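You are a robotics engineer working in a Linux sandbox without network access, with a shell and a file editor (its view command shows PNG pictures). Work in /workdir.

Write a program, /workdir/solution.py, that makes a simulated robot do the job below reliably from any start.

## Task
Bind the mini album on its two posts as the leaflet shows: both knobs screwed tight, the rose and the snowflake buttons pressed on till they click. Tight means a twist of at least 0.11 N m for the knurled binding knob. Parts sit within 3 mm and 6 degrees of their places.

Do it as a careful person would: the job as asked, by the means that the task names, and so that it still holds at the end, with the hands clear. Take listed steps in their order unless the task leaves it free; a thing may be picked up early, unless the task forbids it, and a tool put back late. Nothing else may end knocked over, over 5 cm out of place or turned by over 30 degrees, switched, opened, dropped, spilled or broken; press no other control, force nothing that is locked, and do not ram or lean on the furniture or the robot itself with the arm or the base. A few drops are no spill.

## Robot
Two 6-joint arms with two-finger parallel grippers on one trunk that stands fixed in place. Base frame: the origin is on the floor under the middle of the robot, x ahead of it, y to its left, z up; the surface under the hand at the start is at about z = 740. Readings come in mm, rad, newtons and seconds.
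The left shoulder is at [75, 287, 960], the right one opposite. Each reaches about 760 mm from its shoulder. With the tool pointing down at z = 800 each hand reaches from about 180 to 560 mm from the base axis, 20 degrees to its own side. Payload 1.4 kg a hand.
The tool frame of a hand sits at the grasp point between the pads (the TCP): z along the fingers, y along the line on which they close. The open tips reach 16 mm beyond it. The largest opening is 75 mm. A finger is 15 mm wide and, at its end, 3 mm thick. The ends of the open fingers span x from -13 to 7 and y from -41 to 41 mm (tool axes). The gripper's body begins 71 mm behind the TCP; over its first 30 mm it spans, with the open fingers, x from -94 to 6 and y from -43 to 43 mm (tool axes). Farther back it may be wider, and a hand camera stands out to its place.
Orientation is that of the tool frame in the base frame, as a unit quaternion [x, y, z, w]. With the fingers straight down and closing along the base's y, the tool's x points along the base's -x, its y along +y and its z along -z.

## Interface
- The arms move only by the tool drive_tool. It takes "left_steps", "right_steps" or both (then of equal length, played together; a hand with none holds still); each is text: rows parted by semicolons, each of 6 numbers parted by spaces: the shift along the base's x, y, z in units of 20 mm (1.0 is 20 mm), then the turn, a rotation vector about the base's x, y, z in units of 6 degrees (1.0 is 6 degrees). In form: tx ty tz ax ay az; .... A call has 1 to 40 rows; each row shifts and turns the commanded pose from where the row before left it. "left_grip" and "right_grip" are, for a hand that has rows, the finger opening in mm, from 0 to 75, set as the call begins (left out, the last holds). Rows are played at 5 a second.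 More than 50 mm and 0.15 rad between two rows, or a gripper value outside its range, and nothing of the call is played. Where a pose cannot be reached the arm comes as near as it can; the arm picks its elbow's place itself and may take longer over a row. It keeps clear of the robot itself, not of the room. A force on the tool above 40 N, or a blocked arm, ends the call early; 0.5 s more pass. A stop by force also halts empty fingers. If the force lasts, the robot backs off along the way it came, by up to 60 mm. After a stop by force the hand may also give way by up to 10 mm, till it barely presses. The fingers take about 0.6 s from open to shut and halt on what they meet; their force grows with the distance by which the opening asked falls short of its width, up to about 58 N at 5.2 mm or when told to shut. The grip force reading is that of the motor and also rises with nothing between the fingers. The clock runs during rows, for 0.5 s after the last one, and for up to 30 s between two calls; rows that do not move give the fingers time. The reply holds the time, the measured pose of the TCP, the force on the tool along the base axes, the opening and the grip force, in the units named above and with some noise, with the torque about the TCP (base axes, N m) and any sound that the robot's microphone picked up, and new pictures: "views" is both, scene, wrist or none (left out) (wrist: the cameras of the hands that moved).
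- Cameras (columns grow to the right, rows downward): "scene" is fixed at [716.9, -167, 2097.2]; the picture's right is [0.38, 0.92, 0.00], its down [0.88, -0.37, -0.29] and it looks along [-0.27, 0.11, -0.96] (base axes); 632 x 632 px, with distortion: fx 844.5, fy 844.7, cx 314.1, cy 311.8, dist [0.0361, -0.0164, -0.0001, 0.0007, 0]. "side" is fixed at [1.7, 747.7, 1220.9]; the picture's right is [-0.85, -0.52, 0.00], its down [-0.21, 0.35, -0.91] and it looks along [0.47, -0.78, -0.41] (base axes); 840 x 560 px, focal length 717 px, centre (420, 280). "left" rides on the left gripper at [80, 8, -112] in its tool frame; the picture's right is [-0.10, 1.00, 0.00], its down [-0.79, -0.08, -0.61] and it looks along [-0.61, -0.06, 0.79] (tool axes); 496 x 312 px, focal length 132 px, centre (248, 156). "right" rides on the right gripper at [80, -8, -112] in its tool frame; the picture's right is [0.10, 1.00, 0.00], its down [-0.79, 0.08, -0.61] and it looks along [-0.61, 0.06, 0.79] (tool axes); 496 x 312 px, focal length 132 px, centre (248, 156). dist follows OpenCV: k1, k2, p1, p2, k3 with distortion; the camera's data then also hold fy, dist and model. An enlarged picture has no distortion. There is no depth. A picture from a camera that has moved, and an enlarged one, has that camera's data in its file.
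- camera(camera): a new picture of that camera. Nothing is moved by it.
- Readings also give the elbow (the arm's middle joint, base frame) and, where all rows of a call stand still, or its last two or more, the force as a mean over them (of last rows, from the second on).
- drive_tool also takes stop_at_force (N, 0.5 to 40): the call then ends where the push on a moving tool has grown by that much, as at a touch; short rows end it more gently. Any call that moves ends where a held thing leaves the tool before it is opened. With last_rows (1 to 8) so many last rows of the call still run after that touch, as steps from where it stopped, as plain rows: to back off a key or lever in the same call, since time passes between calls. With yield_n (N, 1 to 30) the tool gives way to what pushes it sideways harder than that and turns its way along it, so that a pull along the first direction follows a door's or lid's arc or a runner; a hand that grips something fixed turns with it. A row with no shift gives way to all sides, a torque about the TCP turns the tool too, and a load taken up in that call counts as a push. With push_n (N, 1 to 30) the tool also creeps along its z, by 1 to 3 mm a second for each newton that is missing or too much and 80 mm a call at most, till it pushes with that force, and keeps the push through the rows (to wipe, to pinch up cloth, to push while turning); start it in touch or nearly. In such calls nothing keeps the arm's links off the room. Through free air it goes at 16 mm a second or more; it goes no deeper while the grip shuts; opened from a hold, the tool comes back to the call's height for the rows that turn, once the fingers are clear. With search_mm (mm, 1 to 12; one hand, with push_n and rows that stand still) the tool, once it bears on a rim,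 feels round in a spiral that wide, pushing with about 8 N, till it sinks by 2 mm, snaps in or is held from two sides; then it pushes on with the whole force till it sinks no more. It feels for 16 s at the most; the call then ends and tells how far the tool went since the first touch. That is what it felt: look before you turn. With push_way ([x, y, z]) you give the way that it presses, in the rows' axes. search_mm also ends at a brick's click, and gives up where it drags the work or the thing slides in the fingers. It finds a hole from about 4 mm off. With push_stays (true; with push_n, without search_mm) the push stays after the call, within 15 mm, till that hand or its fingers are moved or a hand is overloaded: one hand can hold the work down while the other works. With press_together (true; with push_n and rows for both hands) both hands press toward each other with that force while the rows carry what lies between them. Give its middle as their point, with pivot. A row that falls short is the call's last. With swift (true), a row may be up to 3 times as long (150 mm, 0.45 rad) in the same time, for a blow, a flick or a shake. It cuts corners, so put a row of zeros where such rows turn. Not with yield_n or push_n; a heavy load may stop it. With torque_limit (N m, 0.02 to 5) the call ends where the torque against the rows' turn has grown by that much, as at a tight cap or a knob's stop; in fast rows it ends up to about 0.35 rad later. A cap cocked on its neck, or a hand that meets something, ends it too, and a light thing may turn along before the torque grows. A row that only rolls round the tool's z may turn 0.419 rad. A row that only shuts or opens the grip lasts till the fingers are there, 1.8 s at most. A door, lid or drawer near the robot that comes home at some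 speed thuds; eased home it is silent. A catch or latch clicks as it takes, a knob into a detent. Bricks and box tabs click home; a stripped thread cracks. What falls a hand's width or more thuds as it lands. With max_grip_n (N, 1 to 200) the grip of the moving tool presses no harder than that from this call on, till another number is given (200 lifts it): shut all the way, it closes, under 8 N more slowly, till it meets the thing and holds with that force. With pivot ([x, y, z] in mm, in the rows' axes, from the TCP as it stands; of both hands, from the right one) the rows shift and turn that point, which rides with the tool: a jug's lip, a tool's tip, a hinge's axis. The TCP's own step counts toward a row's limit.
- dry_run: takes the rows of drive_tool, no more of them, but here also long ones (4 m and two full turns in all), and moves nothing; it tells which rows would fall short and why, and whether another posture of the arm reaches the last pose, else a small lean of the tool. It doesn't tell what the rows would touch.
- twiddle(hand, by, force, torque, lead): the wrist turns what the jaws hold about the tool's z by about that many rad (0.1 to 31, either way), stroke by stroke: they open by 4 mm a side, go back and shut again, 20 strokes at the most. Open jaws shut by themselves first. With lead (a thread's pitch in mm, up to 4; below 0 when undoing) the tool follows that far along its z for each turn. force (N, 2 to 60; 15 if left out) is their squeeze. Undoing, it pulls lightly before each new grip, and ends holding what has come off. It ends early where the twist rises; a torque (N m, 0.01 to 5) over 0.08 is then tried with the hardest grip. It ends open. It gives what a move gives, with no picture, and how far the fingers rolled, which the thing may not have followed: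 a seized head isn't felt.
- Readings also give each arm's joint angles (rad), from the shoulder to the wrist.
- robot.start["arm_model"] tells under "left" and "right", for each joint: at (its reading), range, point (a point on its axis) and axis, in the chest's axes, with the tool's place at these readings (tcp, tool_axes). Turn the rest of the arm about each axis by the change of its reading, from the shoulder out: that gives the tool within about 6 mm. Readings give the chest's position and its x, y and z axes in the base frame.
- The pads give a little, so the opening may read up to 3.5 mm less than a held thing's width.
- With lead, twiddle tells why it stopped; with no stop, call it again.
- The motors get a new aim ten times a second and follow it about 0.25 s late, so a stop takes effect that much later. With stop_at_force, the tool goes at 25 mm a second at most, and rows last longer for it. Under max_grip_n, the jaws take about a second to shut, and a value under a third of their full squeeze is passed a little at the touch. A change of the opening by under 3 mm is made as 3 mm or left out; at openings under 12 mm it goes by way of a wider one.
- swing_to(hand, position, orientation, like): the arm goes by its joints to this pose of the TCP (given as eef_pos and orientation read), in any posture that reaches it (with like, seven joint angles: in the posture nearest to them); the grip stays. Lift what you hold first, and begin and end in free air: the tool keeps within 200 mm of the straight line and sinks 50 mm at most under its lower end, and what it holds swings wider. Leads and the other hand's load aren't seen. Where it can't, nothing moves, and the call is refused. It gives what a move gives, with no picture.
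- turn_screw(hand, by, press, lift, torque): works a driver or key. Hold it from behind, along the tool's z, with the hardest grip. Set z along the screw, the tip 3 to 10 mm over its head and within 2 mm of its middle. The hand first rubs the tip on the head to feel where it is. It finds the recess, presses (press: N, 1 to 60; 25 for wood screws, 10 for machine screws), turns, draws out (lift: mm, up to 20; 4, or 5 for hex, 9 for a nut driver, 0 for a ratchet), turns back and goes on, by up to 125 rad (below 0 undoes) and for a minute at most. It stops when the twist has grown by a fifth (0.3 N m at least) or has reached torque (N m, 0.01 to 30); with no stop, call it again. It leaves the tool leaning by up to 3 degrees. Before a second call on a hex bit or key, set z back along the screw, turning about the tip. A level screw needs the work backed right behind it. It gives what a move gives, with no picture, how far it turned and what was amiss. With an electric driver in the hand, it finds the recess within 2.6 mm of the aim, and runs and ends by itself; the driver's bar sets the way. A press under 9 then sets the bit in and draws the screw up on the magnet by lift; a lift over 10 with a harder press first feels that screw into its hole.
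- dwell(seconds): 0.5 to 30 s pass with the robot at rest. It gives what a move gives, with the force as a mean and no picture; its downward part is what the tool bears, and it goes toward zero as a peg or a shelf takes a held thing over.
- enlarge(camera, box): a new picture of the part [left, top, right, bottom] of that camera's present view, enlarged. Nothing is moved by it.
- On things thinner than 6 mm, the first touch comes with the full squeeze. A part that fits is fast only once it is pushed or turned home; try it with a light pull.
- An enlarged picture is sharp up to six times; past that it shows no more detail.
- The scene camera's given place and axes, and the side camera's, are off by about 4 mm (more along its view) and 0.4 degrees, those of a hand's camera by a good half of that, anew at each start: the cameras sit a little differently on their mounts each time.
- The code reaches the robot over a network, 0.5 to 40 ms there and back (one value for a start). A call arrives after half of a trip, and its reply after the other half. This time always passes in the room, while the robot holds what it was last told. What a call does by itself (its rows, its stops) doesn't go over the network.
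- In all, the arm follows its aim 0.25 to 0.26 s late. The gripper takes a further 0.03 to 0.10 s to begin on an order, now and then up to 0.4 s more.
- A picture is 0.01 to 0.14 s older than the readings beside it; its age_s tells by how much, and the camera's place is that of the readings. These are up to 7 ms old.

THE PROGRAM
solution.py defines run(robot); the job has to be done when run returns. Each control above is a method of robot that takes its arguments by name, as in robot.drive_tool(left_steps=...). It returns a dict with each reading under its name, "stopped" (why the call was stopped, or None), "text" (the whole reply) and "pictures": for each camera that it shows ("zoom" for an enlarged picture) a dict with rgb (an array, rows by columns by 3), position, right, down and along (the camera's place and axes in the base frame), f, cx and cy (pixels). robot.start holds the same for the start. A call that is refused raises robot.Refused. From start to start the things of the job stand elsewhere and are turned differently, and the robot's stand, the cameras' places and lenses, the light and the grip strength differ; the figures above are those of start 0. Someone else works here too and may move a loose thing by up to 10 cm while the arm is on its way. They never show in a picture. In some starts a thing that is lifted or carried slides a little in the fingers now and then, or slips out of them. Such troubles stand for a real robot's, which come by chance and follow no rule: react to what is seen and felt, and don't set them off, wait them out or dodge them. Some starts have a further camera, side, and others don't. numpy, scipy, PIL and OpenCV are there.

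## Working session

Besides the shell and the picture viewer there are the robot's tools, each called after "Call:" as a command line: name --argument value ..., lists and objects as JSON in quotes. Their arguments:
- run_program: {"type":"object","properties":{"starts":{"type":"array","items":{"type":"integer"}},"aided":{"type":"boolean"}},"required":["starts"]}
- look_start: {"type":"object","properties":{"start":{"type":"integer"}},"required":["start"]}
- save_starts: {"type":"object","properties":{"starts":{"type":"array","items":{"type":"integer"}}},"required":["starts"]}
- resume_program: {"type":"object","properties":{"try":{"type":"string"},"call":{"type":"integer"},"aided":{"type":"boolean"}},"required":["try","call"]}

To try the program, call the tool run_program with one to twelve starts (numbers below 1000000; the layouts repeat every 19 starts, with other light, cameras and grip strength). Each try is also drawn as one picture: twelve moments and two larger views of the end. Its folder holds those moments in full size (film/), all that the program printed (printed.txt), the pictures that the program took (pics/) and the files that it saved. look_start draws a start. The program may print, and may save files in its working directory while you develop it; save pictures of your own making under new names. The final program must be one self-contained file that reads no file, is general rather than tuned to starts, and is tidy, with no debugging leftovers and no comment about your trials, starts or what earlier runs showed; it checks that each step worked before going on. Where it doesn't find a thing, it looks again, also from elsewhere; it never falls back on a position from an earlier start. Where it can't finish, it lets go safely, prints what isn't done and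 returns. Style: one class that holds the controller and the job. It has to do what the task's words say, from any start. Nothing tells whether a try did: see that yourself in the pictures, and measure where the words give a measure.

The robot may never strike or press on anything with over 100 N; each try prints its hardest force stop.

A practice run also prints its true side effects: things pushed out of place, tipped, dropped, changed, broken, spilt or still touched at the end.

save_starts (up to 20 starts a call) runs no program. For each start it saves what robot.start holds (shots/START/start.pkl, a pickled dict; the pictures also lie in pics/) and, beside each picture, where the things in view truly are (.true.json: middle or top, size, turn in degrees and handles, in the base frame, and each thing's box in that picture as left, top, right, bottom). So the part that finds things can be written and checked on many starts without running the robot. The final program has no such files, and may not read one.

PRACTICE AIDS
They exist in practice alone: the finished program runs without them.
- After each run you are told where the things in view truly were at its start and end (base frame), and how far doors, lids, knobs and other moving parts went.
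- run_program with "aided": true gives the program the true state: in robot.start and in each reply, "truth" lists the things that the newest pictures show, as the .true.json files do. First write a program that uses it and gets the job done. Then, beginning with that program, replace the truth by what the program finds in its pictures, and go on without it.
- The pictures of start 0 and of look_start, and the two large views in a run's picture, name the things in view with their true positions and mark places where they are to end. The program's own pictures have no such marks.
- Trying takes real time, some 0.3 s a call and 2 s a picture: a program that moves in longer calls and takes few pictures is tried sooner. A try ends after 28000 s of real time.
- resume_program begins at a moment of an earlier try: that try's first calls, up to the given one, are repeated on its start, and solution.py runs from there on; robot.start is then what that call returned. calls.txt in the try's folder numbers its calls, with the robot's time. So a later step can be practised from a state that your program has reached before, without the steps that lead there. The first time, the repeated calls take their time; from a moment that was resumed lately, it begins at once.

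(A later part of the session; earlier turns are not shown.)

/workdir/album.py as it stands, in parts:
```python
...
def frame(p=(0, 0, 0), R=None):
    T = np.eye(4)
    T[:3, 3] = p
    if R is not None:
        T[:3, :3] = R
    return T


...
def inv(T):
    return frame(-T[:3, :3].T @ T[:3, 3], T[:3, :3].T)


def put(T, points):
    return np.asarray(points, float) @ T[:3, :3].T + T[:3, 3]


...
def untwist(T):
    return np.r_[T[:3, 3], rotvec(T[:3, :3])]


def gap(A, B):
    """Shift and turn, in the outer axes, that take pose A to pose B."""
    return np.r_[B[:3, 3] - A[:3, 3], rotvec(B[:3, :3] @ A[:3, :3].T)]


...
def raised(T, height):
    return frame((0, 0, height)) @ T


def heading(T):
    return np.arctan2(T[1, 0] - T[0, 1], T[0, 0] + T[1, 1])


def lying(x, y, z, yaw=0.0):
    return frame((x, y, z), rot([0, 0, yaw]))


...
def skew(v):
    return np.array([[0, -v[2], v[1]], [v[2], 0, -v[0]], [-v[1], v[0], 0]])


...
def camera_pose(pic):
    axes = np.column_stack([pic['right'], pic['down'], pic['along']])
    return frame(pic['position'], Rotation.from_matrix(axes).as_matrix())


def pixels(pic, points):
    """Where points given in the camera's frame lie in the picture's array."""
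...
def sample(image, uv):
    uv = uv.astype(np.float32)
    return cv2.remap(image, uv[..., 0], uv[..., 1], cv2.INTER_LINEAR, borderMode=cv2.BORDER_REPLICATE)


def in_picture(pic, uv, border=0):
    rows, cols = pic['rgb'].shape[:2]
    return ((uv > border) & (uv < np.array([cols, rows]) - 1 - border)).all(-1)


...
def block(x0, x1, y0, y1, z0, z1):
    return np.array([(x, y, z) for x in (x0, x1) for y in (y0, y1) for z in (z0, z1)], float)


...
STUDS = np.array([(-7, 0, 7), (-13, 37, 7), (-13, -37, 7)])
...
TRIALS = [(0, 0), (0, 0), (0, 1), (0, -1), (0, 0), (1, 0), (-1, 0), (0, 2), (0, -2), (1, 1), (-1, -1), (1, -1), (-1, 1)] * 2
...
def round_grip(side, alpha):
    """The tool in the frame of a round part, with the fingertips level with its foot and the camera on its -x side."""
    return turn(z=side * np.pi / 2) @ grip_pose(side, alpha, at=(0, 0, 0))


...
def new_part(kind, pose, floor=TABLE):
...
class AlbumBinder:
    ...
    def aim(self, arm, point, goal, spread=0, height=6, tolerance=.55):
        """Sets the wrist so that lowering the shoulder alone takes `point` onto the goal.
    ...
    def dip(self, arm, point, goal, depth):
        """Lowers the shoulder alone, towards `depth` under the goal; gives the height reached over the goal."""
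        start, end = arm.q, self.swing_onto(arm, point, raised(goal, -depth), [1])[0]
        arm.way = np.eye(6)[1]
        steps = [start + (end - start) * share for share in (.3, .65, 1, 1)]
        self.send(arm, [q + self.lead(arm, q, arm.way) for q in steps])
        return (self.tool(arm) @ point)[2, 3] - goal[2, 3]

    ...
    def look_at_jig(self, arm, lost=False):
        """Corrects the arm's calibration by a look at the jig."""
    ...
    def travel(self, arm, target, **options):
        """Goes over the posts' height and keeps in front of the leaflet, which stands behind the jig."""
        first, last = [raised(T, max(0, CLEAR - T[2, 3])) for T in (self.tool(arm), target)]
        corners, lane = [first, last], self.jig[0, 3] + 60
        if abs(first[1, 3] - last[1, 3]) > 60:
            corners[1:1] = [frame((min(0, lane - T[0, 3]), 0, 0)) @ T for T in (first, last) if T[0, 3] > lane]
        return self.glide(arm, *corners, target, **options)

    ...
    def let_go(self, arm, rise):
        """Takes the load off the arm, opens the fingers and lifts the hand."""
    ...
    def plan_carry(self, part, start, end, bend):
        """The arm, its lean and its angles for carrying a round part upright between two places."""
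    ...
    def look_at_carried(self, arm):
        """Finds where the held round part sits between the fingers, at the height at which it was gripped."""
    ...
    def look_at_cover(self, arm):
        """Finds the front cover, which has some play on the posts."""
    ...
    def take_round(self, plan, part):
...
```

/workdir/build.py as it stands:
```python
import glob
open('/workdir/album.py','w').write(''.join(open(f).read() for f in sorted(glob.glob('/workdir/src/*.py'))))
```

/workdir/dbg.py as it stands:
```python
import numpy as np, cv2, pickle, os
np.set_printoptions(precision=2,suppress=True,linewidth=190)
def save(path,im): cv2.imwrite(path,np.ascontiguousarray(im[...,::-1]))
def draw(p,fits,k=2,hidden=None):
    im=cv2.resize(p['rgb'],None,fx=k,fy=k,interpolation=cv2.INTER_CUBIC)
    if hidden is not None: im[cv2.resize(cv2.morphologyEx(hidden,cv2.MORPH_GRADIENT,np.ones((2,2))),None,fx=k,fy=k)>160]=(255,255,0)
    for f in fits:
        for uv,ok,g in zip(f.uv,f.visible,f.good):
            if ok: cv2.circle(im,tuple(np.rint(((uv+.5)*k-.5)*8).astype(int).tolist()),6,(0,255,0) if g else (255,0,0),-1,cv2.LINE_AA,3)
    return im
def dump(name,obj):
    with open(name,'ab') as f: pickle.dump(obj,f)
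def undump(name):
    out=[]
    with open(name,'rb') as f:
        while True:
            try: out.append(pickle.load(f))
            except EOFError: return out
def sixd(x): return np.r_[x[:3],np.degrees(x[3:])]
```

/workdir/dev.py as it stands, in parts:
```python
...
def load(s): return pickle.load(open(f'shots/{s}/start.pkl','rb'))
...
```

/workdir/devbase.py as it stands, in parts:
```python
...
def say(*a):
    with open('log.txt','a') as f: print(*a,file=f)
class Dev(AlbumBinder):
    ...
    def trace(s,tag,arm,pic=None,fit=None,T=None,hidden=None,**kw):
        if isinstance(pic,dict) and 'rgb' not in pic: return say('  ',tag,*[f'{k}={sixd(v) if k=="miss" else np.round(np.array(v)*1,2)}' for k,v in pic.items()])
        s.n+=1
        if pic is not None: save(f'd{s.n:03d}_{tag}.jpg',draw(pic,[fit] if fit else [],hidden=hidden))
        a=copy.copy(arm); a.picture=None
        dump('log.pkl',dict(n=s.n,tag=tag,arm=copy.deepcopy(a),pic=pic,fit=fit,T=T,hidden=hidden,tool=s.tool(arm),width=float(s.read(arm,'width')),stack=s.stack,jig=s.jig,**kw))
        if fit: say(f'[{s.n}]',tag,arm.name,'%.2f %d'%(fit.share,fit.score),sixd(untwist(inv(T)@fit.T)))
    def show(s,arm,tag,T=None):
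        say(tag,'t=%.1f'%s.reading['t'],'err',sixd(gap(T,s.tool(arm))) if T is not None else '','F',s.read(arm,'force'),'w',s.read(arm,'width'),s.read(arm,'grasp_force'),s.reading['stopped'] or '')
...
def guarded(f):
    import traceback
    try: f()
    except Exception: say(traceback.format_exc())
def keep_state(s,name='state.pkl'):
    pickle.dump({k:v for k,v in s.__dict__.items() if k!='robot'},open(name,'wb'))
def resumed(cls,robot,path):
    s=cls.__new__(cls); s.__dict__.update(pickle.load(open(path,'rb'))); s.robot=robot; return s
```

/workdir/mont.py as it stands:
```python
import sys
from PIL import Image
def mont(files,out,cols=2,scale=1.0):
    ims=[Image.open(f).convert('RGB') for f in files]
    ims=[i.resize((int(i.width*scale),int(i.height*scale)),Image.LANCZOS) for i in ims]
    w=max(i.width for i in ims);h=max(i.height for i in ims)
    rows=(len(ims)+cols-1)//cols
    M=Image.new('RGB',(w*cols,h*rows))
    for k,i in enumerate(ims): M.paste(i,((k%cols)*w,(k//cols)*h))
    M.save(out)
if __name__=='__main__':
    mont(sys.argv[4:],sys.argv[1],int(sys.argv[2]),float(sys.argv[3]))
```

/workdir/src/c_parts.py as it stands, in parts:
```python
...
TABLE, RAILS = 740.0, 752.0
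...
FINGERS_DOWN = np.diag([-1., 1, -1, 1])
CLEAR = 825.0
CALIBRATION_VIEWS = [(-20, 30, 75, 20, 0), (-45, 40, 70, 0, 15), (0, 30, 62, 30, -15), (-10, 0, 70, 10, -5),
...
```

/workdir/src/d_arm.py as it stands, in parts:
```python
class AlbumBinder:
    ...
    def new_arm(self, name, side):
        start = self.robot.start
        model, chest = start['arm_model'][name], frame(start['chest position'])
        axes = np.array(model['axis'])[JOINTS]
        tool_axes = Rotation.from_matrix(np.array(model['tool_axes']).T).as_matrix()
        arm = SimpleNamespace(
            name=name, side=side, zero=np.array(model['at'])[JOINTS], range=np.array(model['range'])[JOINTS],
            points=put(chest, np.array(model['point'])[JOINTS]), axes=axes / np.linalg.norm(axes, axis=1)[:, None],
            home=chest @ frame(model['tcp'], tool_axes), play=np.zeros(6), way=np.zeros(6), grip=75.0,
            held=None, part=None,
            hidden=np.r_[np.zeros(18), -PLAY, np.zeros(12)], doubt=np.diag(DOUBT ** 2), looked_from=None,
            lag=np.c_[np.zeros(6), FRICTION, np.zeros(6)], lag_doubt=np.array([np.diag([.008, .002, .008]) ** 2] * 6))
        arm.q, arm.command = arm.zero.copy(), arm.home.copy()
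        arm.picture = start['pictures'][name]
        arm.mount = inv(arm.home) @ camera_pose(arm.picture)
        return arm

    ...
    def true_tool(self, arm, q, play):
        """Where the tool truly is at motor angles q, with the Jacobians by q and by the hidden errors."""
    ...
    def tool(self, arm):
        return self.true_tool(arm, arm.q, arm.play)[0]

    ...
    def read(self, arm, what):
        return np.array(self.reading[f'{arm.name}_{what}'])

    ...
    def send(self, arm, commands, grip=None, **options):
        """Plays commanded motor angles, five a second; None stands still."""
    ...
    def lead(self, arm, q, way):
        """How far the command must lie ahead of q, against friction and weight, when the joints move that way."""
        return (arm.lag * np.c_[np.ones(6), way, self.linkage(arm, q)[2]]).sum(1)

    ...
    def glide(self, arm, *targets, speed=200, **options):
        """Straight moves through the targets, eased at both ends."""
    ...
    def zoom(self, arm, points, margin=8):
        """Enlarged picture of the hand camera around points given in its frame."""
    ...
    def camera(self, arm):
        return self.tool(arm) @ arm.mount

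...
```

View /workdir/tmp/m.jpg

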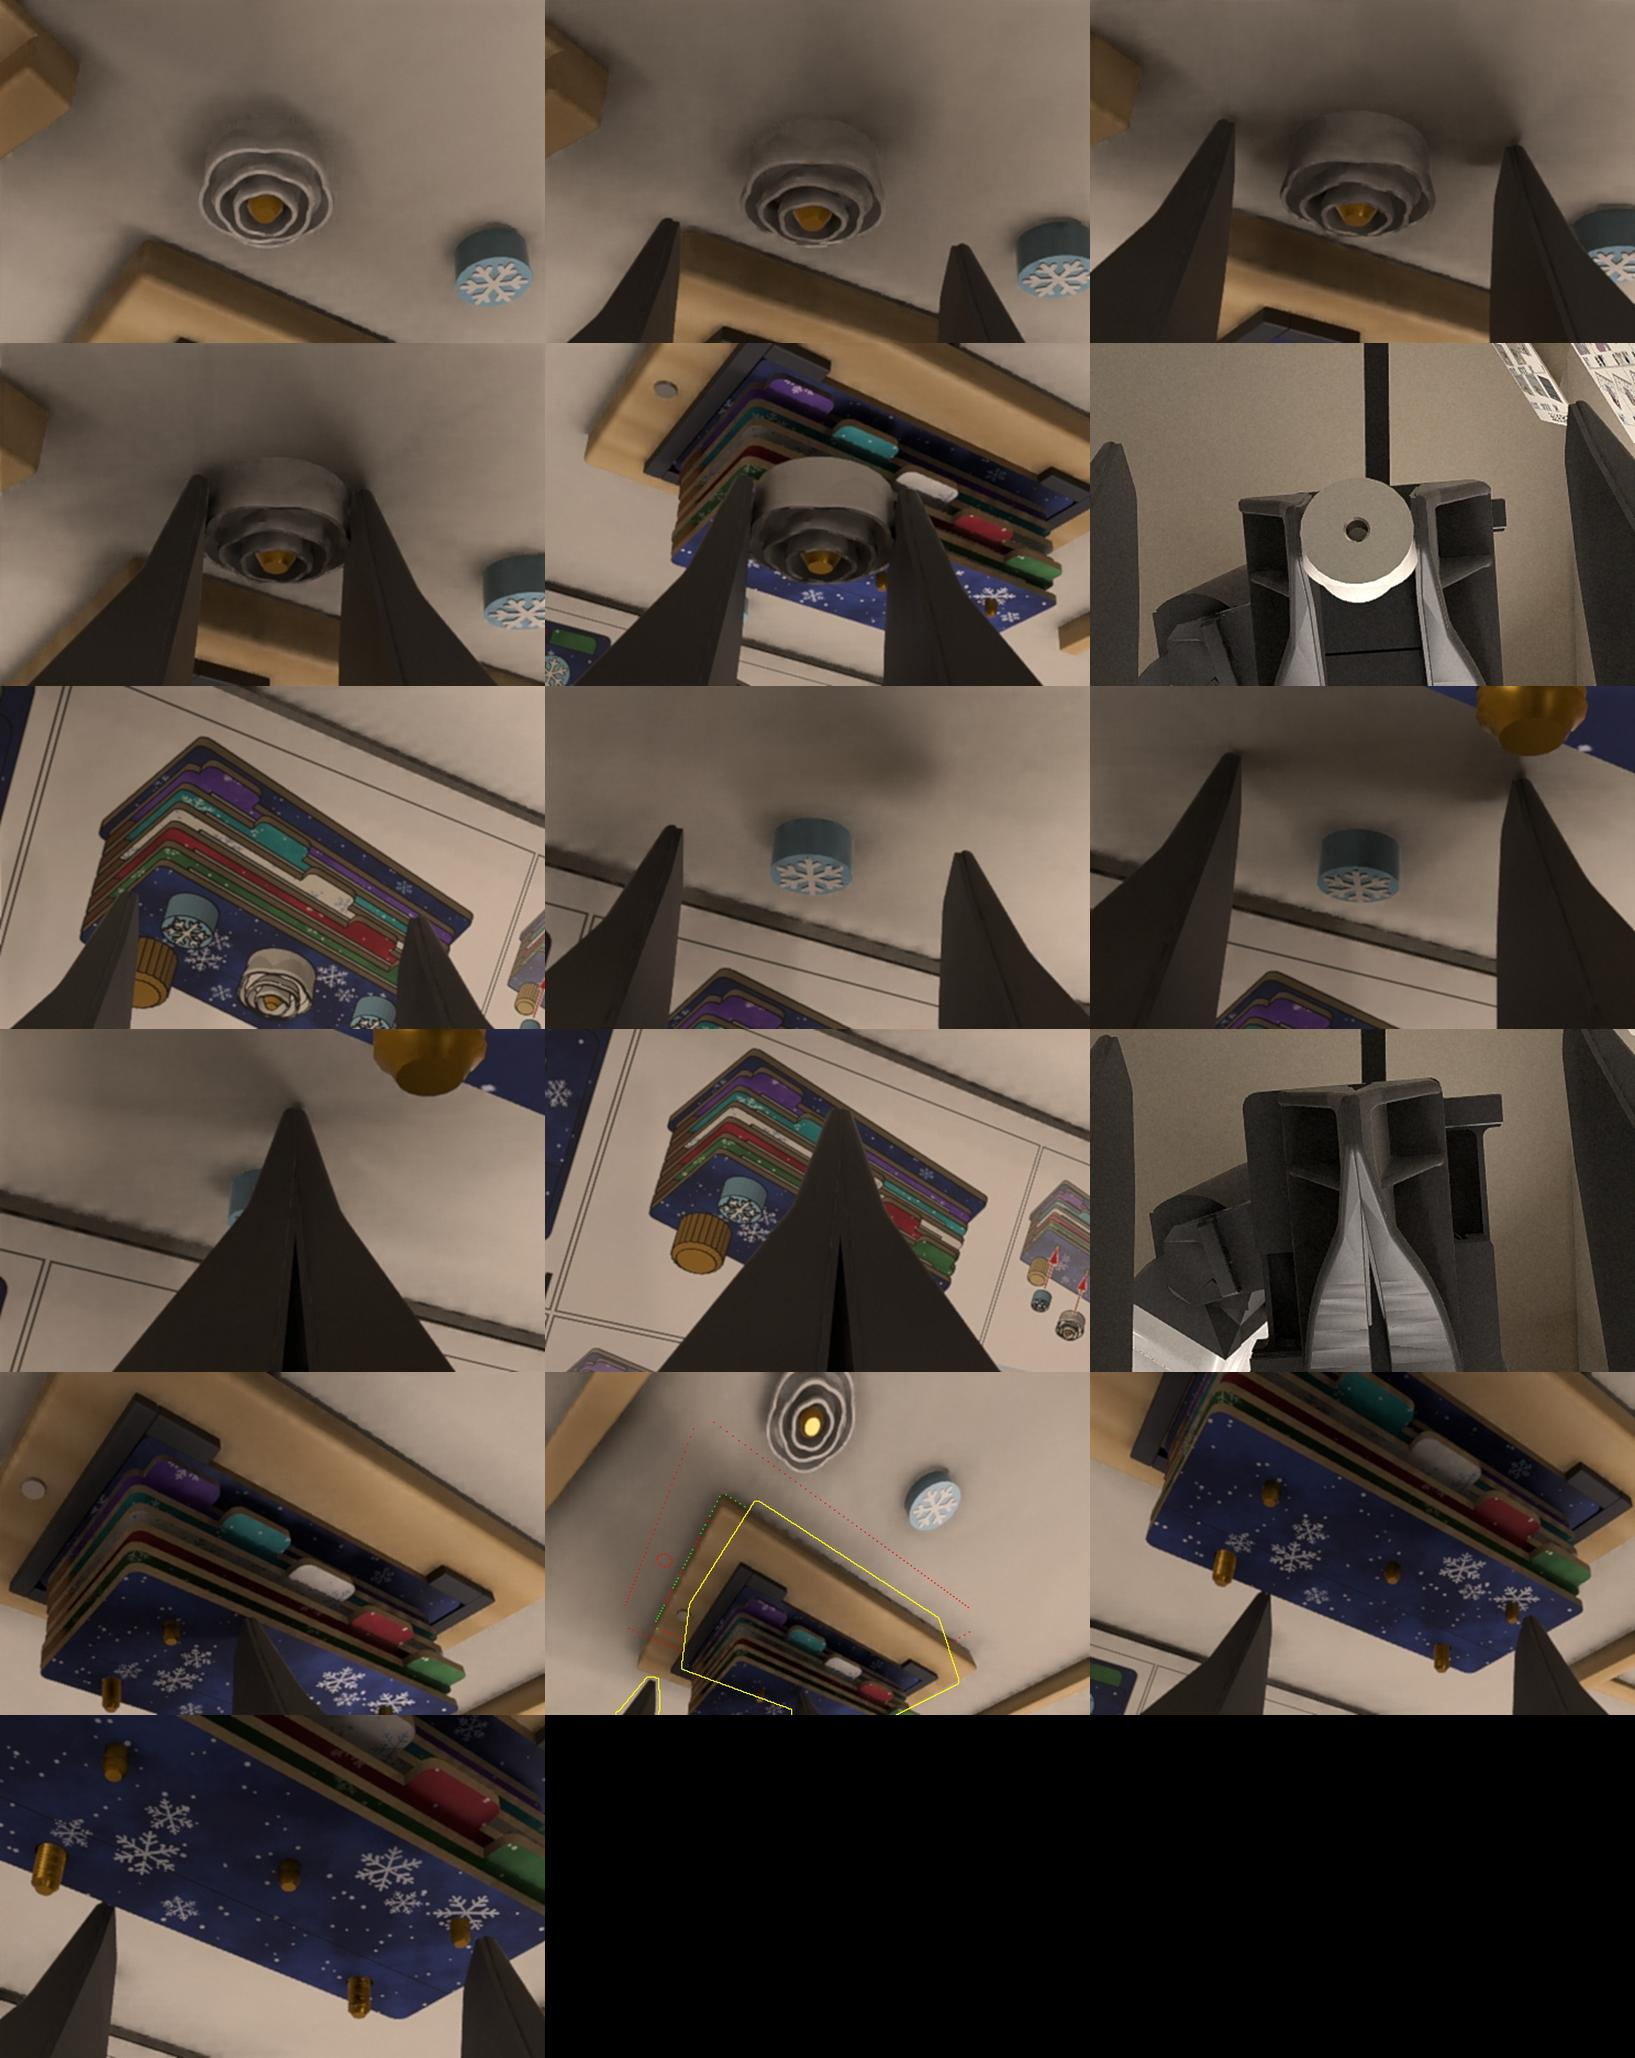

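```bash
cd /workdir && cat > solution.py <<'E'
import sys; sys.path.insert(0,'/workdir')
from devbase import *
K=np.array([80,80,80,10,10,10.])
class X(Dev):
    keys=set()
    def note(s,reply):
        new=set(reply)-s.keys
        if new: say('NEW KEYS',{k:reply[k] for k in new if k not in('pictures','text')}); s.keys|=new
        for l in reply['text'].split('\n'):
            if not l.startswith(('left_','right_','chest','t:')): say('   TEXT',l)
        return super().note(reply)
    def shot(s,a,tag,pts,m=4):
        pic=s.zoom(a,put(inv(s.camera(a)),pts),m); s.trace(tag,a,pic)
    def push(s,a,point,g,forces):
        q0=a.q.copy(); a.way=np.zeros(6); base=q0+s.lead(a,q0,a.way)
        T,J,_=s.true_tool(a,q0,a.play); J[:3]-=skew(T[:3,:3]@point[:3,3])@J[3:]
        last=np.zeros(3)
        for f in forces:
            F=np.array([0,0,-f],float); cm=[base+J[:3].T@(last+(F-last)*t)/1000/K for t in (.33,.67,1)]; last=F
            st=s.send(a,cm+[None]*2)
            say('push',f,'read',s.read(a,'mean force'),'at',sixd(gap(g,s.tool(a)@point)),'w',s.read(a,'width'),st,'t',s.reading['t'])
            s.shot(a,'push%d'%f,put(g,block(-14,14,-14,14,-10,14)))
            if st: break
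    def one(s,part,stud):
        tip=frame(stud)
        plan=s.plan_carry(part,part.pose,s.cover@tip@frame((0,0,4)),1.15); a=plan.arm; say(part.kind,plan.cost,plan.alpha,a.name)
        assert s.take_round(plan,part)
        def goal(sh=(0,0)): return lying(*(s.cover@tip)[:2,3]+sh,s.jig[2,3]+41,heading(plan.end))
        s.travel(a,raised(goal(),16)@inv(a.held))
        s.look_at_jig(a) or s.look_at_jig(a,True)
        for shift in TRIALS[:6]:
            s.glide(a,raised(goal(),7)@inv(a.held),speed=60)
            s.look_at_carried(a); s.look_at_jig(a); s.look_at_cover(a); say('cover',sixd(untwist(inv(s.jig)@s.cover)),'held',sixd(untwist(round_grip(a.side,plan.alpha)@a.held)))
            g=goal(shift); miss=s.aim(a,a.held,g); z=s.dip(a,a.held,g,7)
            s.trace('dip',a,dict(miss=miss,at=(s.tool(a)@a.held-g)[:2,3],z=z)); s.shot(a,'dip',put(g,block(-14,14,-14,14,-10,14)))
            if z<-1.3: break
        s.push(a,a.held,g,[5,9,13,17,21,0])
        s.let_go(a,20); s.shot(a,'after',put(g,block(-24,24,-24,24,-10,14)))
        part.pose=raised(g,-4.6)
        s.glide(a,raised(s.tool(a),30))
    def job(s):
        s.rounds=[new_part(t['name'].split()[-1],lying(*t['centre'][:2],740)) for t in s.small]
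        s.cover=s.jig@frame((3.5,0,34))
        s.one(s.rounds[4],STUDS[2]); keep_state(s)
        s.one(s.rounds[2],STUDS[0]); keep_state(s)
def run(robot): guarded(resumed(X,robot,'/workdir/runs/016_start0/state.pkl').job)
E
python build.py
```

```text
(no output)
```

Call:
resume_program --try "016_start0" --call 372

```text
start 0: the program ran to its end; ended at 707 s after 85 calls; force stops 0; side effects: none; picture: runs/024_start0/film.png
truly, at the start (base frame, mm): purple album page middle [407.0, 263.0, 755.0], turned -84.0 degrees; spacer strip middle [403.0, -206.0, 754.0], turned -110.0 degrees; teal album page middle [500.0, 128.0, 755.0], turned -89.0 degrees; spacer strip middle [446.0, -223.0, 754.0], turned -113.0 degrees; white album page middle [328.0, 116.0, 755.0], turned -85.0 degrees; spacer strip middle [489.0, -240.0, 754.0], turned -111.0 degrees; red album page middle [493.0, 270.0, 755.0], turned -87.0 degrees; spacer strip middle [532.0, -256.0, 754.0], turned -109.0 degrees; green album page middle [322.0, 256.0, 755.0], turned -83.0 degrees; spacer strip middle [574.0, -273.0, 754.0], turned -112.0 degrees; album front cover middle [417.0, 122.0, 756.0], turned -88.0 degrees; knurled binding knob middle [327.0, -149.0, 747.0], turned -83.0 degrees; knurled binding knob middle [343.0, -311.0, 747.0], turned -51.0 degrees; paper rose middle [405.0, -123.0, 747.0], turned -93.0 degrees; snowflake button middle [616.0, -42.0, 744.0], turned -57.0 degrees; snowflake button middle [399.0, -69.0, 744.0], turned -17.0 degrees
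truly, at the end (base frame, mm): purple album page middle [487.0, -55.0, 758.0], turned -90.0 degrees; spacer strip middle [507.0, -54.0, 784.0], turned -90.0 degrees; teal album page middle [486.0, -55.0, 764.0], turned -90.0 degrees; spacer strip middle [506.0, -54.0, 778.0], turned -90.0 degrees; white album page middle [486.0, -54.0, 771.0], turned -90.0 degrees; spacer strip middle [506.0, -54.0, 772.0], turned -90.0 degrees; red album page middle [486.0, -54.0, 777.0], turned -90.0 degrees; spacer strip middle [506.0, -55.0, 765.0], turned -90.0 degrees; green album page middle [486.0, -55.0, 783.0], turned -90.0 degrees; spacer strip middle [507.0, -55.0, 759.0], turned -90.0 degrees; album front cover middle [489.0, -55.0, 790.0], turned -90.0 degrees; knurled binding knob middle [327.0, -149.0, 747.0], turned -83.0 degrees; knurled binding knob middle [343.0, -311.0, 747.0], turned -51.0 degrees; paper rose middle [482.0, -55.0, 796.0], turned -90.0 degrees; snowflake button middle [616.0, -42.0, 744.0], turned -57.0 degrees; snowflake button middle [476.0, -92.0, 793.0], turned -25.0 degrees
```

```bash
cd /workdir; grep -v "  aim" runs/024_start0/log.txt | cut -c1-330; ls runs/024_start0
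```

```text
button 3.0194999214497045e-05 0.3490658503988659 right
NEW KEYS {'left_orientation': [0.739, 0.658, -0.128, 0.073], 'right_joint angles': [0.583, 0.588, 0.0, 1.803, 0.463, 1.555, -0.019], 'left_grasp_force': 0.1, 't': 617.3, 'right_eef_pos': [395.5, -76.2, 798.5], 'right_elbow': [199.0, -207.9, 1180.1], 'left_eef_pos': [307.3, 288.1, 909.0], 'left_force': [1.3, 0.5, -0.1], 'chest po
   TEXT right joints allow a turn about the tool's z of: [2.094, -2.094]
[92] button right 0.91 27 [ 1.17 -0.17  0.39 -0.   -0.   -0.  ]
   TEXT right joints allow a turn about the tool's z of: [2.094, -2.094]
[93] button right 0.86 24 [ 0.44 -0.38  0.07 -0.   -0.    0.  ]
   TEXT right joints allow a turn about the tool's z of: [2.094, -2.094]
   TEXT right joints allow a turn about the tool's z of: [2.094, -2.094]
   touch miss=[-0.01 -0.24 -0.19 -0.26  0.28 -0.01]
[94] button right 0.70 19 [-0.02  0.04  0.02 -0.   -0.   -0.  ]
   at miss=[0.23 0.25 0.04 0.   0.   0.  ]
NEW KEYS {'right_mean force': [-0.7, 0.04, 5.45], 'left_mean force': [0.95, -0.39, 0.06]}
   TEXT right joints allow a turn about the tool's z of: [2.094, -2.094]
   shut w=14.9
   TEXT right joints allow a turn about the tool's z of: [2.094, -2.094]
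[95] carried right 0.96 28 [-0.94 -0.   -0.01  0.   -0.    0.  ]
   TEXT right joints allow a turn about the tool's z of: [2.094, -2.094]
[96] jig right 0.67 58 [ 1.42 -0.25 -0.01 -0.04 -0.37 -0.17]
[97] jig right 0.92 61 [ 1.41 -0.21 -0.16 -0.04 -0.13 -0.13]
   TEXT right joints allow a turn about the tool's z of: [2.094, -2.094]
[98] carried right 1.00 19 [-0.17 -0.03  0.03  0.    0.01  0.  ]
[99] jig right 0.85 59 [-0.97  0.59  0.64  0.02 -1.22 -0.11]
[100] cover right 0.92 60 [ 0.17  0.87 -0.15 -0.02 -0.03  0.13]
cover [ 3.67  0.87 33.85 -0.02 -0.03  0.13] held [-0.88 -0.03  0.05  0.06 -0.36  0.01]
   TEXT right joints allow a turn about the tool's z of: [2.094, -2.094]
   TEXT right joints allow a turn about the tool's z of: [2.094, -2.094]
   TEXT right joints allow a turn about the tool's z of: [2.094, -2.094]
   TEXT right joints allow a turn about the tool's z of: [2.094, -2.094]
   dip miss=[-0.61 -0.04 -0.   -0.64 -0.65 -0.01] at=[1.02 0.35] z=0.0
   TEXT right joints allow a turn about the tool's z of: [2.094, -2.094]
[102] carried right 0.98 19 [-0.01  0.03  0.03  0.    0.01 -0.  ]
[103] jig right 0.67 57 [ 0.98 -0.39 -0.4   0.01 -0.15 -0.05]
[104] cover right 0.91 57 [ 0.23 -0.53 -0.31 -0.08  0.   -0.07]
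cover [ 3.9   0.34 33.54 -0.1  -0.03  0.07] held [-0.88  0.    0.08  0.06 -0.35  0.01]
   TEXT right joints allow a turn about the tool's z of: [2.094, -2.094]
   TEXT right joints allow a turn about the tool's z of: [2.094, -2.094]
   TEXT right joints allow a turn about the tool's z of: [2.094, -2.094]
   dip miss=[-0.6  -0.05 -0.    0.67 -0.04  0.02] at=[-0.5  -0.54] z=-3.45
   TEXT right joints allow a turn about the tool's z of: [2.094, -2.094]
push 5 read [-1.38 -0.65  3.97] at [-0.8  -1.09 -3.87 -0.92  0.55 -0.05] w 14.9 None t 650.7
NEW KEYS {'heard': 'snap'}
   TEXT right joints allow a turn about the tool's z of: [2.094, -2.094]
   TEXT heard: snap
push 9 read [ 1.03 -0.29  7.18] at [-1.38 -1.06 -5.19 -1.01  0.64 -0.04] w 14.9 None t 652.4
   TEXT right joints allow a turn about the tool's z of: [2.094, -2.094]
push 13 read [ 1.58  0.86 12.71] at [-1.65 -1.41 -5.39 -1.07  0.71  0.  ] w 14.9 None t 654.0
   TEXT right joints allow a turn about the tool's z of: [2.094, -2.094]
push 17 read [-0.44 -0.39 15.59] at [-2.68 -2.09 -6.32 -1.26  0.97 -0.06] w 14.9 None t 655.6
   TEXT right joints allow a turn about the tool's z of: [2.094, -2.094]
push 21 read [ 0.62  0.16 19.69] at [-3.35 -2.74 -6.51 -1.29  1.11 -0.08] w 14.9 None t 657.2
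   TEXT right joints allow a turn about the tool's z of: [2.094, -2.094]
push 0 read [-0.69 -0.39  0.03] at [-0.39 -0.93 -4.37 -0.91  0.57 -0.07] w 14.9 None t 658.9
   TEXT right joints allow a turn about the tool's z of: [2.094, -2.094]
   TEXT right joints allow a turn about the tool's z of: [2.094, -2.094]
   TEXT right joints allow a turn about the tool's z of: [2.094, -2.094]
   TEXT right joints allow a turn about the tool's z of: [2.094, -2.094]
rose 3.0194999214497045e-05 0.3490658503988659 right
   TEXT right joints allow a turn about the tool's z of: [2.094, -2.094]
[113] rose right 0.43 9 [ 6.53 -1.6   0.25  0.    0.   -0.  ]
   TEXT right joints allow a turn about the tool's z of: [2.094, -2.094]
[114] rose right 0.53 7 [-4.58  0.38 -0.61 -0.   -0.    0.  ]
   TEXT right joints allow a turn about the tool's z of: [2.094, -2.094]
   TEXT right joints allow a turn about the tool's z of: [2.094, -2.094]
   touch miss=[-0.27 -0.27 -0.29 -0.03  0.04 -0.14]
[115] rose right 0.53 7 [-0.36  0.28 -0.03 -0.   -0.    0.  ]
   at miss=[0.02 0.41 0.   0.   0.   0.  ]
   TEXT right joints allow a turn about the tool's z of: [2.094, -2.094]
   shut w=23.8
   TEXT right joints allow a turn about the tool's z of: [2.094, -2.094]
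[116] carried right 0.80 9 [-0.5   0.04 -0.02 -0.   -0.    0.  ]
   TEXT right joints allow a turn about the tool's z of: [2.094, -2.094]
[117] jig right 0.89 60 [ 0.24 -0.25 -0.35 -0.3   0.7  -0.14]
   TEXT right joints allow a turn about the tool's z of: [2.094, -2.094]
[118] carried right 0.88 19 [-0.07 -0.01 -0.01 -0.   -0.01  0.  ]
[119] jig right 0.86 60 [ 0.23 -0.48 -0.26 -0.29  0.56 -0.22]
[120] cover right 0.87 53 [-0.35  0.68  0.07  0.03 -0.   -0.18]
cover [ 3.55  1.02 33.6  -0.07 -0.03 -0.11] held [-0.55  0.03 -0.03  0.   -0.06  0.14]
   TEXT right joints allow a turn about the tool's z of: [2.094, -2.094]
   TEXT right joints allow a turn about the tool's z of: [2.094, -2.094]
   TEXT right joints allow a turn about the tool's z of: [2.094, -2.094]
   TEXT right joints allow a turn about the tool's z of: [2.094, -2.094]
   dip miss=[-0.16 -0.14 -0.    0.23 -0.03 -0.19] at=[-0.65 -0.19] z=-3.26
   TEXT right joints allow a turn about the tool's z of: [2.094, -2.094]
   TEXT heard: snap
push 5 read [-0.22 -0.13  2.16] at [-1.28 -0.7  -4.57 -0.45  0.41  0.19] w 23.8 None t 692.5
   TEXT right joints allow a turn about the tool's z of: [2.094, -2.094]
push 9 read [1.27 0.27 7.75] at [-1.74 -0.94 -5.3  -0.5   0.5   0.24] w 23.8 None t 694.1
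   TEXT right joints allow a turn about the tool's z of: [2.094, -2.094]
push 13 read [ 1.08  0.26 11.98] at [-2.04 -1.38 -5.7  -0.6   0.58  0.24] w 23.8 None t 695.7
   TEXT right joints allow a turn about the tool's z of: [2.094, -2.094]
push 17 read [-0.5  -0.76 15.98] at [-3.07 -2.02 -6.15 -0.75  0.76  0.23] w 23.8 None t 697.3
   TEXT right joints allow a turn about the tool's z of: [2.094, -2.094]
push 21 read [ 0.84  0.43 20.54] at [-4.17 -2.82 -7.09 -0.9   0.95  0.2 ] w 23.8 None t 699.0
   TEXT right joints allow a turn about the tool's z of: [2.094, -2.094]
push 0 read [-2.48 -1.29 -0.16] at [-1.32 -0.67 -4.25 -0.46  0.44  0.23] w 23.8 None t 700.6
   TEXT right joints allow a turn about the tool's z of: [2.094, -2.094]
   TEXT right joints allow a turn about the tool's z of: [2.094, -2.094]
   TEXT right joints allow a turn about the tool's z of: [2.094, -2.094]
   TEXT right joints allow a turn about the tool's z of: [2.094, -2.094]
calls.txt
d092_button.jpg
d093_button.jpg
d094_button.jpg
d095_carried.jpg
d096_jig.jpg
d097_jig.jpg
d098_carried.jpg
d099_jig.jpg
d100_cover.jpg
d101_dip.jpg
d102_carried.jpg
d103_jig.jpg
d104_cover.jpg
d105_dip.jpg
d106_push5.jpg
d107_push9.jpg
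d108_push13.jpg
d109_push17.jpg
d110_push21.jpg
d111_push0.jpg
d112_after.jpg
d113_rose.jpg
d114_rose.jpg
d115_rose.jpg
d116_carried.jpg
d117_jig.jpg
d118_carried.jpg
d119_jig.jpg
d120_cover.jpg
d121_dip.jpg
d122_push5.jpg
d123_push9.jpg
d124_push13.jpg
d125_push17.jpg
d126_push21.jpg
d127_push0.jpg
d128_after.jpg
film
film.png
log.pkl
log.txt
pics
printed.txt
solution.py
state.pkl
```

```bash
cd /workdir
cat dev.py; python - <<'E'
import pickle,numpy as np
np.set_printoptions(precision=2,suppress=True,linewidth=200)
for i in range(19):
    d=pickle.load(open(f'shots/{i}/start.pkl','rb'))
    p=d['pictures']['scene']
    print(i,np.array(p['position']),np.array(p['right']),np.array(p['along']),p['f'],p['rgb'].shape,list(d['pictures']),d['left_eef_pos'],d['right_eef_pos'])
print([k for k in p])
E
python mont.py tmp/m.jpg 4 0.7 shots/{0,1,2,3,4,5,6,7,8,9,10,11}/pics/000_scene.png
```

```text
import numpy as np, cv2, json, glob, pickle
def load(s): return pickle.load(open(f'shots/{s}/start.pkl','rb'))
def truth(s):
    T={}
    for f in glob.glob(f'shots/{s}/pics/*.true.json'):
        for t in json.load(open(f))['things']: T[(t['name'],tuple(t['centre']))]=t
    return list(T.values())
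def proj(p,P):
    d=np.asarray(P,float)-p['position']
    z=d@np.asarray(p['along']); x=d@np.asarray(p['right'])/z; y=d@np.asarray(p['down'])/z
    if 'dist' in p:
        k1,k2,p1,p2,k3=p['dist']; r=x*x+y*y; g=1+k1*r+k2*r*r+k3*r**3
        x,y=x*g+2*p1*x*y+p2*(r+2*x*x), y*g+p1*(r+2*y*y)+2*p2*x*y
    return np.stack([p['cx']+p['f']*x,p['cy']+p.get('fy',p['f'])*y],-1)
def ortho(p,z,x0=180,x1=760,y0=-460,y1=460,res=1.0):
    xs=np.arange(x1,x0,-res);ys=np.arange(y1,y0,-res)
    X,Y=np.meshgrid(xs,ys,indexing='ij')
    uv=proj(p,np.stack([X,Y,np.full_like(X,z)],-1)).astype(np.float32)-0.5
    return cv2.remap(p['rgb'],uv[...,0],uv[...,1],cv2.INTER_LINEAR),X,Y
def pic(path):
    from PIL import Image
    p=json.load(open(path[:-4]+'.json'))
    p={k:(np.array(v) if isinstance(v,list) else v) for k,v in p.items()}
    p['rgb']=np.array(Image.open(path).convert('RGB')); return p
def save(path,im): cv2.imwrite(path,np.ascontiguousarray(im[...,::-1]))
def patch(p,c,yaw,z,hx,hy,res=0.1):
    # rows: local +x up ; cols: local +y left
    a=np.radians(yaw); xs=np.arange(hx,-hx-1e-6,-res); ys=np.arange(hy,-hy-1e-6,-res)
    U,V=np.meshgrid(xs,ys,indexing='ij')
    P=np.stack([c[0]+U*np.cos(a)-V*np.sin(a),c[1]+U*np.sin(a)+V*np.cos(a),np.full_like(U,z)],-1)
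    uv=proj(p,P).astype(np.float32)-0.5
    return cv2.remap(p['rgb'],uv[...,0],uv[...,1],cv2.INTER_CUBIC)
def grid(im,res,step=10):
    im=im.copy(); h,w=im.shape[:2]; k=int(round(step/res))
    for r in range(h//2%k,h,k): im[r,::4]=(255,0,0)
    for c in range(w//2%k,w,k): im[::4,c]=(255,0,0)
    return im
def ray(p,uv):
    d=np.asarray(p['along'])+(uv[0]-p['cx'])/p['f']*np.asarray(p['right'])+(uv[1]-p['cy'])/p['f']*np.asarray(p['down']); return d/np.linalg.norm(d)
def onz(p,uv,z):
    d=ray(p,uv); return p['position']+d*(z-p['position'][2])/d[2]
0 [ 716.9 -167.  2097.2] [0.38 0.92 0.  ] [-0.27  0.11 -0.96] 844.5 (632, 632, 3) ['scene', 'right', 'left', 'side'] [263.6, 81.4, 1008.0] [336.4, -203.3, 964.5]
1 [ 217.4 -259.8 1832.3] [ 0.64 -0.77  0.  ] [ 0.19  0.16 -0.97] 668.6 (632, 632, 3) ['scene', 'right', 'left', 'side'] [294.1, 415.4, 962.5] [218.8, -499.2, 1011.9]
2 [ 198.4 -322.2 1808.4] [ 0.87 -0.49  0.  ] [ 0.19  0.34 -0.92] 824.6 (632, 632, 3) ['scene', 'right', 'left', 'side'] [341.2, 196.4, 965.1] [266.5, -457.9, 1013.6]
3 [ 583.8   39.2 1777.1] [-0.1  1.   0. ] [-0.3  -0.03 -0.95] 701.7 (632, 632, 3) ['scene', 'right', 'left', 'side'] [316.4, 105.9, 964.9] [306.0, -131.4, 965.3]
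4 [ 684.    99.1 1775.3] [-0.18  0.98  0.  ] [-0.35 -0.06 -0.93] 722.4 (632, 632, 3) ['scene', 'right', 'left', 'side'] [303.3, 142.2, 965.2] [266.1, -461.7, 963.7]
5 [ 647.8   95.7 1750.4] [-0.29  0.96  0.  ] [-0.29 -0.09 -0.95] 617.5 (632, 632, 3) ['scene', 'right', 'left', 'side'] [309.0, 123.9, 1004.8] [303.5, -138.8, 964.8]
6 [ 622.4 -161.7 1741.3] [0.35 0.94 0.  ] [-0.24  0.09 -0.97] 746.8 (632, 632, 3) ['scene', 'right', 'left', 'side'] [269.8, 50.9, 1003.2] [316.1, -291.3, 964.8]
7 [ 174.5  247.6 1801.6] [-0.75 -0.66  0.  ] [ 0.24 -0.27 -0.93] 685.6 (632, 632, 3) ['scene', 'right', 'left', 'side'] [272.3, 456.3, 963.6] [299.1, -148.6, 965.0]
8 [ 645.5 -487.9 1548.5] [0.87 0.49 0.  ] [-0.3   0.55 -0.78] 626.2 (632, 632, 3) ['scene', 'right', 'left', 'side'] [308.7, 130.6, 965.2] [302.6, -131.5, 1010.5]
9 [   8.6  377.8 2096.2] [-0.78 -0.62  0.  ] [ 0.22 -0.27 -0.94] 844.5 (632, 632, 3) ['scene', 'right', 'left', 'side'] [310.6, 129.0, 965.2] [302.9, -140.9, 965.4]
10 [ 489.5   65.2 1771.1] [-0.8  0.6  0. ] [-0.09 -0.13 -0.99] 682.2 (632, 632, 3) ['scene', 'right', 'left', 'side'] [268.5, 58.8, 965.6] [304.9, -249.0, 994.0]
11 [  94.7  217.3 1829.3] [-0.74 -0.67  0.  ] [ 0.24 -0.27 -0.93] 645.0 (632, 632, 3) ['scene', 'right', 'left', 'side'] [281.9, 441.3, 963.4] [322.8, -226.9, 964.9]
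12 [ 228.3 -732.6 1345.6] [ 0.97 -0.24  0.  ] [ 0.19  0.77 -0.61] 713.8 (632, 632, 3) ['scene', 'right', 'left', 'side'] [320.6, 92.6, 966.5] [309.8, -125.0, 965.3]
13 [ 216.7  250.4 1759.3] [-0.82 -0.57  0.  ] [ 0.15 -0.22 -0.96] 621.1 (632, 632, 3) ['scene', 'right', 'left', 'side'] [258.2, 472.5, 1008.1] [300.5, -145.1, 965.0]
14 [   1.6  197.3 2089.7] [-0.54 -0.84  0.  ] [ 0.34 -0.22 -0.91] 844.5 (632, 632, 3) ['scene', 'right', 'left', 'side'] [289.9, 425.2, 997.1] [312.0, -241.9, 1009.6]
15 [  74.   280.9 2132.7] [-0.68 -0.73  0.  ] [ 0.22 -0.21 -0.95] 832.0 (632, 632, 3) ['scene', 'right', 'left', 'side'] [304.1, 141.4, 965.3] [274.8, -443.1, 961.2]
16 [ 643.2   74.5 1714.6] [-0.33  0.94  0.  ] [-0.34 -0.12 -0.93] 613.1 (632, 632, 3) ['scene', 'right', 'left', 'side'] [320.3, 101.7, 965.2] [330.9, -214.8, 965.2]
17 [ 656.6 -509.2 1699.6] [0.85 0.52 0.  ] [-0.29  0.48 -0.83] 675.8 (632, 632, 3) ['scene', 'right', 'left', 'side'] [298.3, 151.5, 965.3] [282.7, -433.4, 986.9]
18 [ 691.  -156.4 1736.4] [0.37 0.93 0.  ] [-0.28  0.11 -0.95] 617.3 (632, 632, 3) ['scene', 'right', 'left', 'side'] [318.0, 105.7, 986.1] [312.9, -106.2, 965.1]
['position', 'right', 'down', 'along', 'f', 'cx', 'cy', 'fy', 'dist', 'model', 'age_s', 'rgb']
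```

View /workdir/tmp/m.jpg

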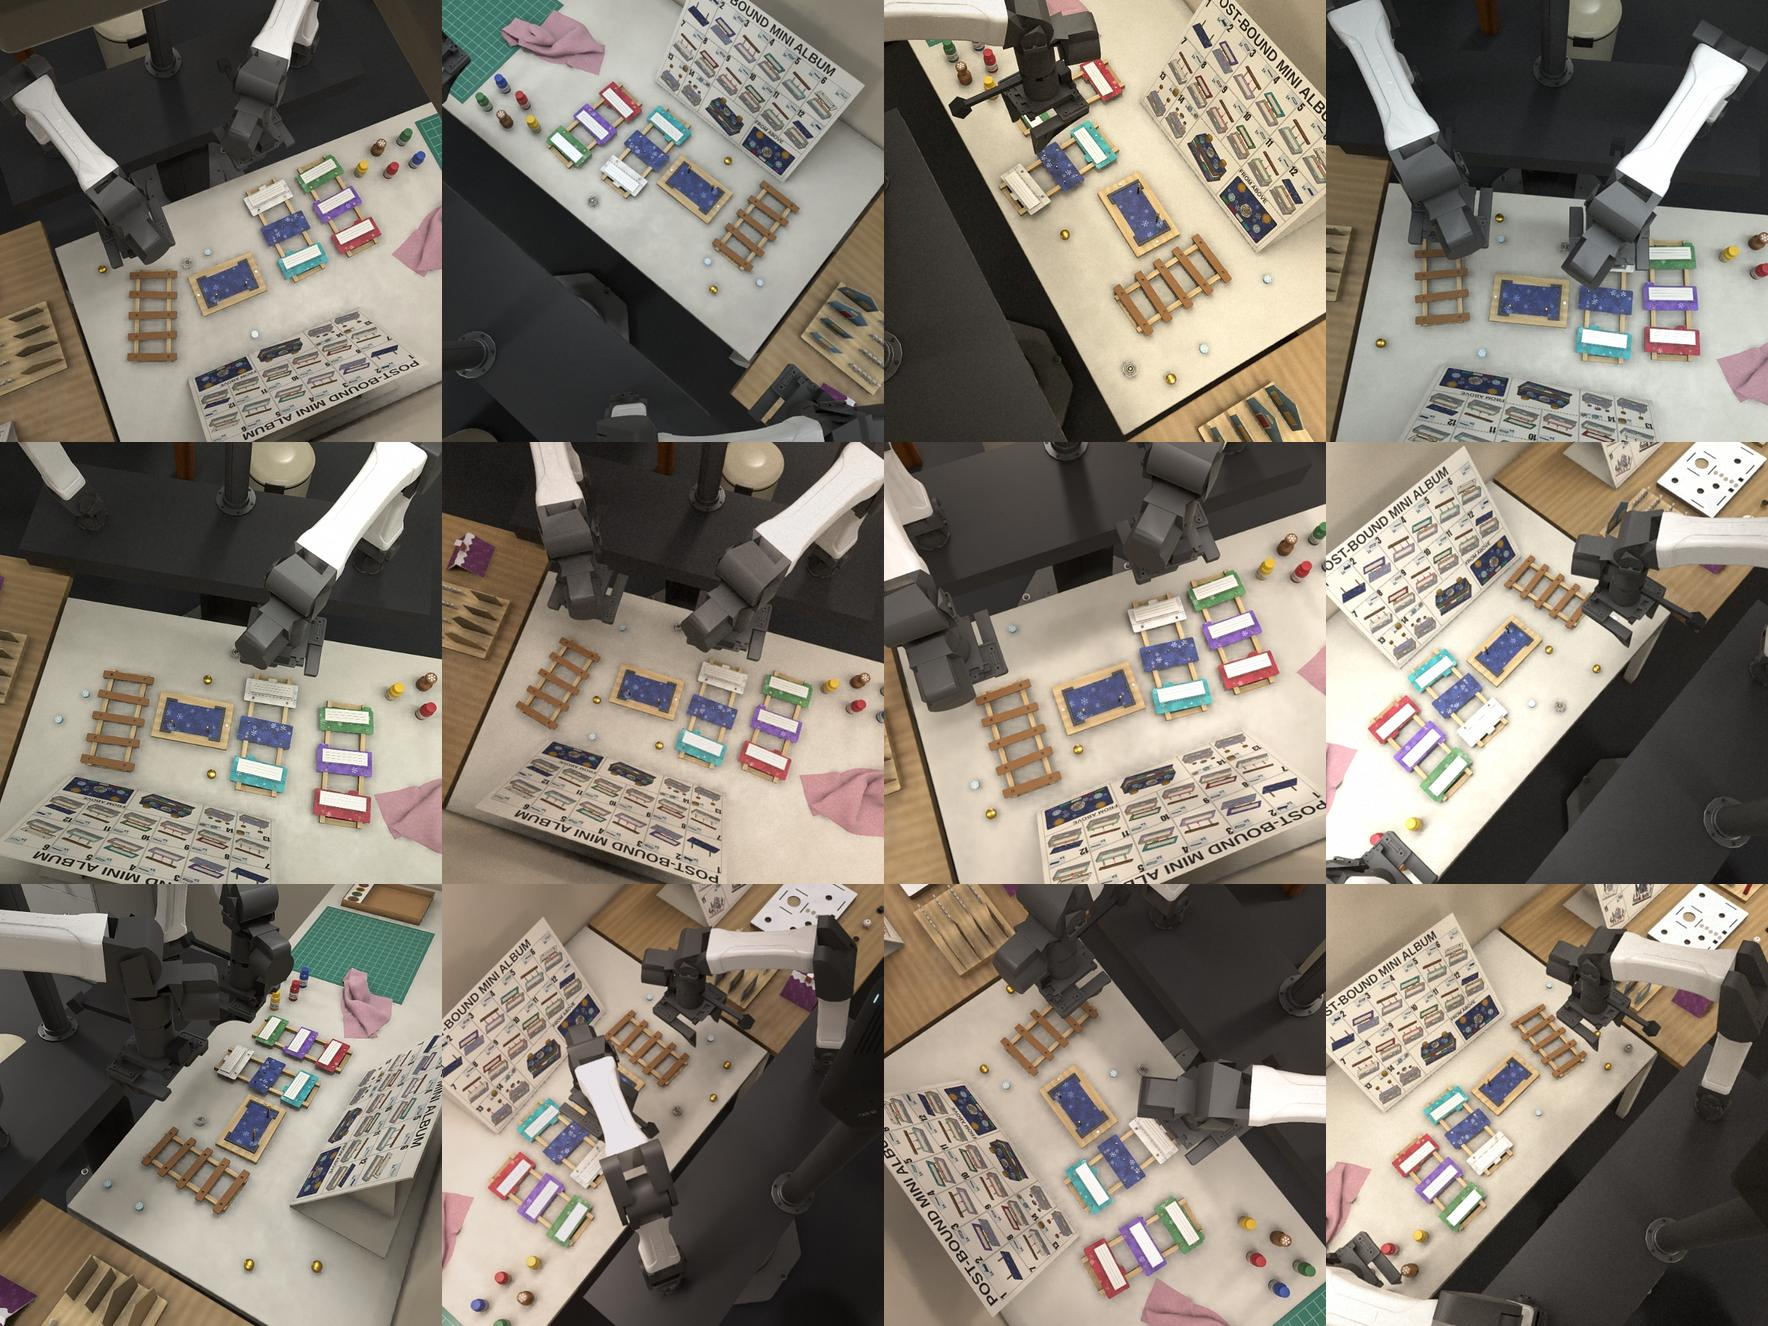

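```bash
cd /workdir && cat > src/g_scene.py <<'E'

    # ------------------------------------------------------------ looking with the scene camera

    def stand_aside(self, arm):
        """Swings the hand out of the scene camera's view of the table."""
        self.glide(arm, raised(self.tool(arm), max(0, 930 - self.tool(arm)[2, 3])),
                   lying(150, 490 * arm.side, 980, .9 * arm.side) @ FINGERS_DOWN, speed=300)

    def top_view(self):
        """The table as from straight above, at the height of the racks, pieced together from enlarged pictures."""
        whole = self.robot.start['pictures']['scene']
        to_camera, full = inv(camera_pose(whole)), np.array(whole['rgb'].shape[1::-1])
        x, y = np.meshgrid(*[np.arange(*ends, CELL) for ends in AREA], indexing='ij')
        points = put(to_camera, np.stack([x, y, 0 * x + RAILS], -1))
        view, seen = np.zeros(x.shape + (3,), np.float32), in_picture(whole, pixels(whole, points), 1)
        for rows, cols in product(*[np.array_split(np.arange(n), parts) for n, parts in zip(x.shape, (2, 3))]):
            tile = np.ix_(rows, cols)
            uv = pixels(whole, points[tile][seen[tile]])
            if len(uv) > 100:
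                box = np.clip([uv.min(0) - 8, uv.max(0) + 8], 0, full).astype(int).ravel().tolist()
                pic = self.robot.enlarge(camera='scene', box=box)['pictures']['zoom']
                view[tile] = sample(pic['rgb'], pixels(pic, points[tile]))
        return view * seen[..., None]
E
sed -i 's/^CLEAR = 825.0/CLEAR = 825.0\nAREA, CELL = ((180, 780), (-420, 420)), 0.75  # the part of the table that is searched, and the grain of its top view/' src/c_parts.py
python build.py
cat > solution.py <<'E'
import sys; sys.path.insert(0,'/workdir')
from devbase import *
class X(Dev):
    def job(s):
        for a in (s.left,s.right): s.stand_aside(a); s.show(a,'aside')
        s.robot.camera(camera='scene')
        v=s.top_view(); save('top.png',v.astype(np.uint8))
        p=dict(s.robot.start['pictures']['scene']); p.pop('rgb'); pickle.dump(p,open('cam.pkl','wb'))
def run(robot): guarded(X(robot).job)
E
```

```text
(no output)
```

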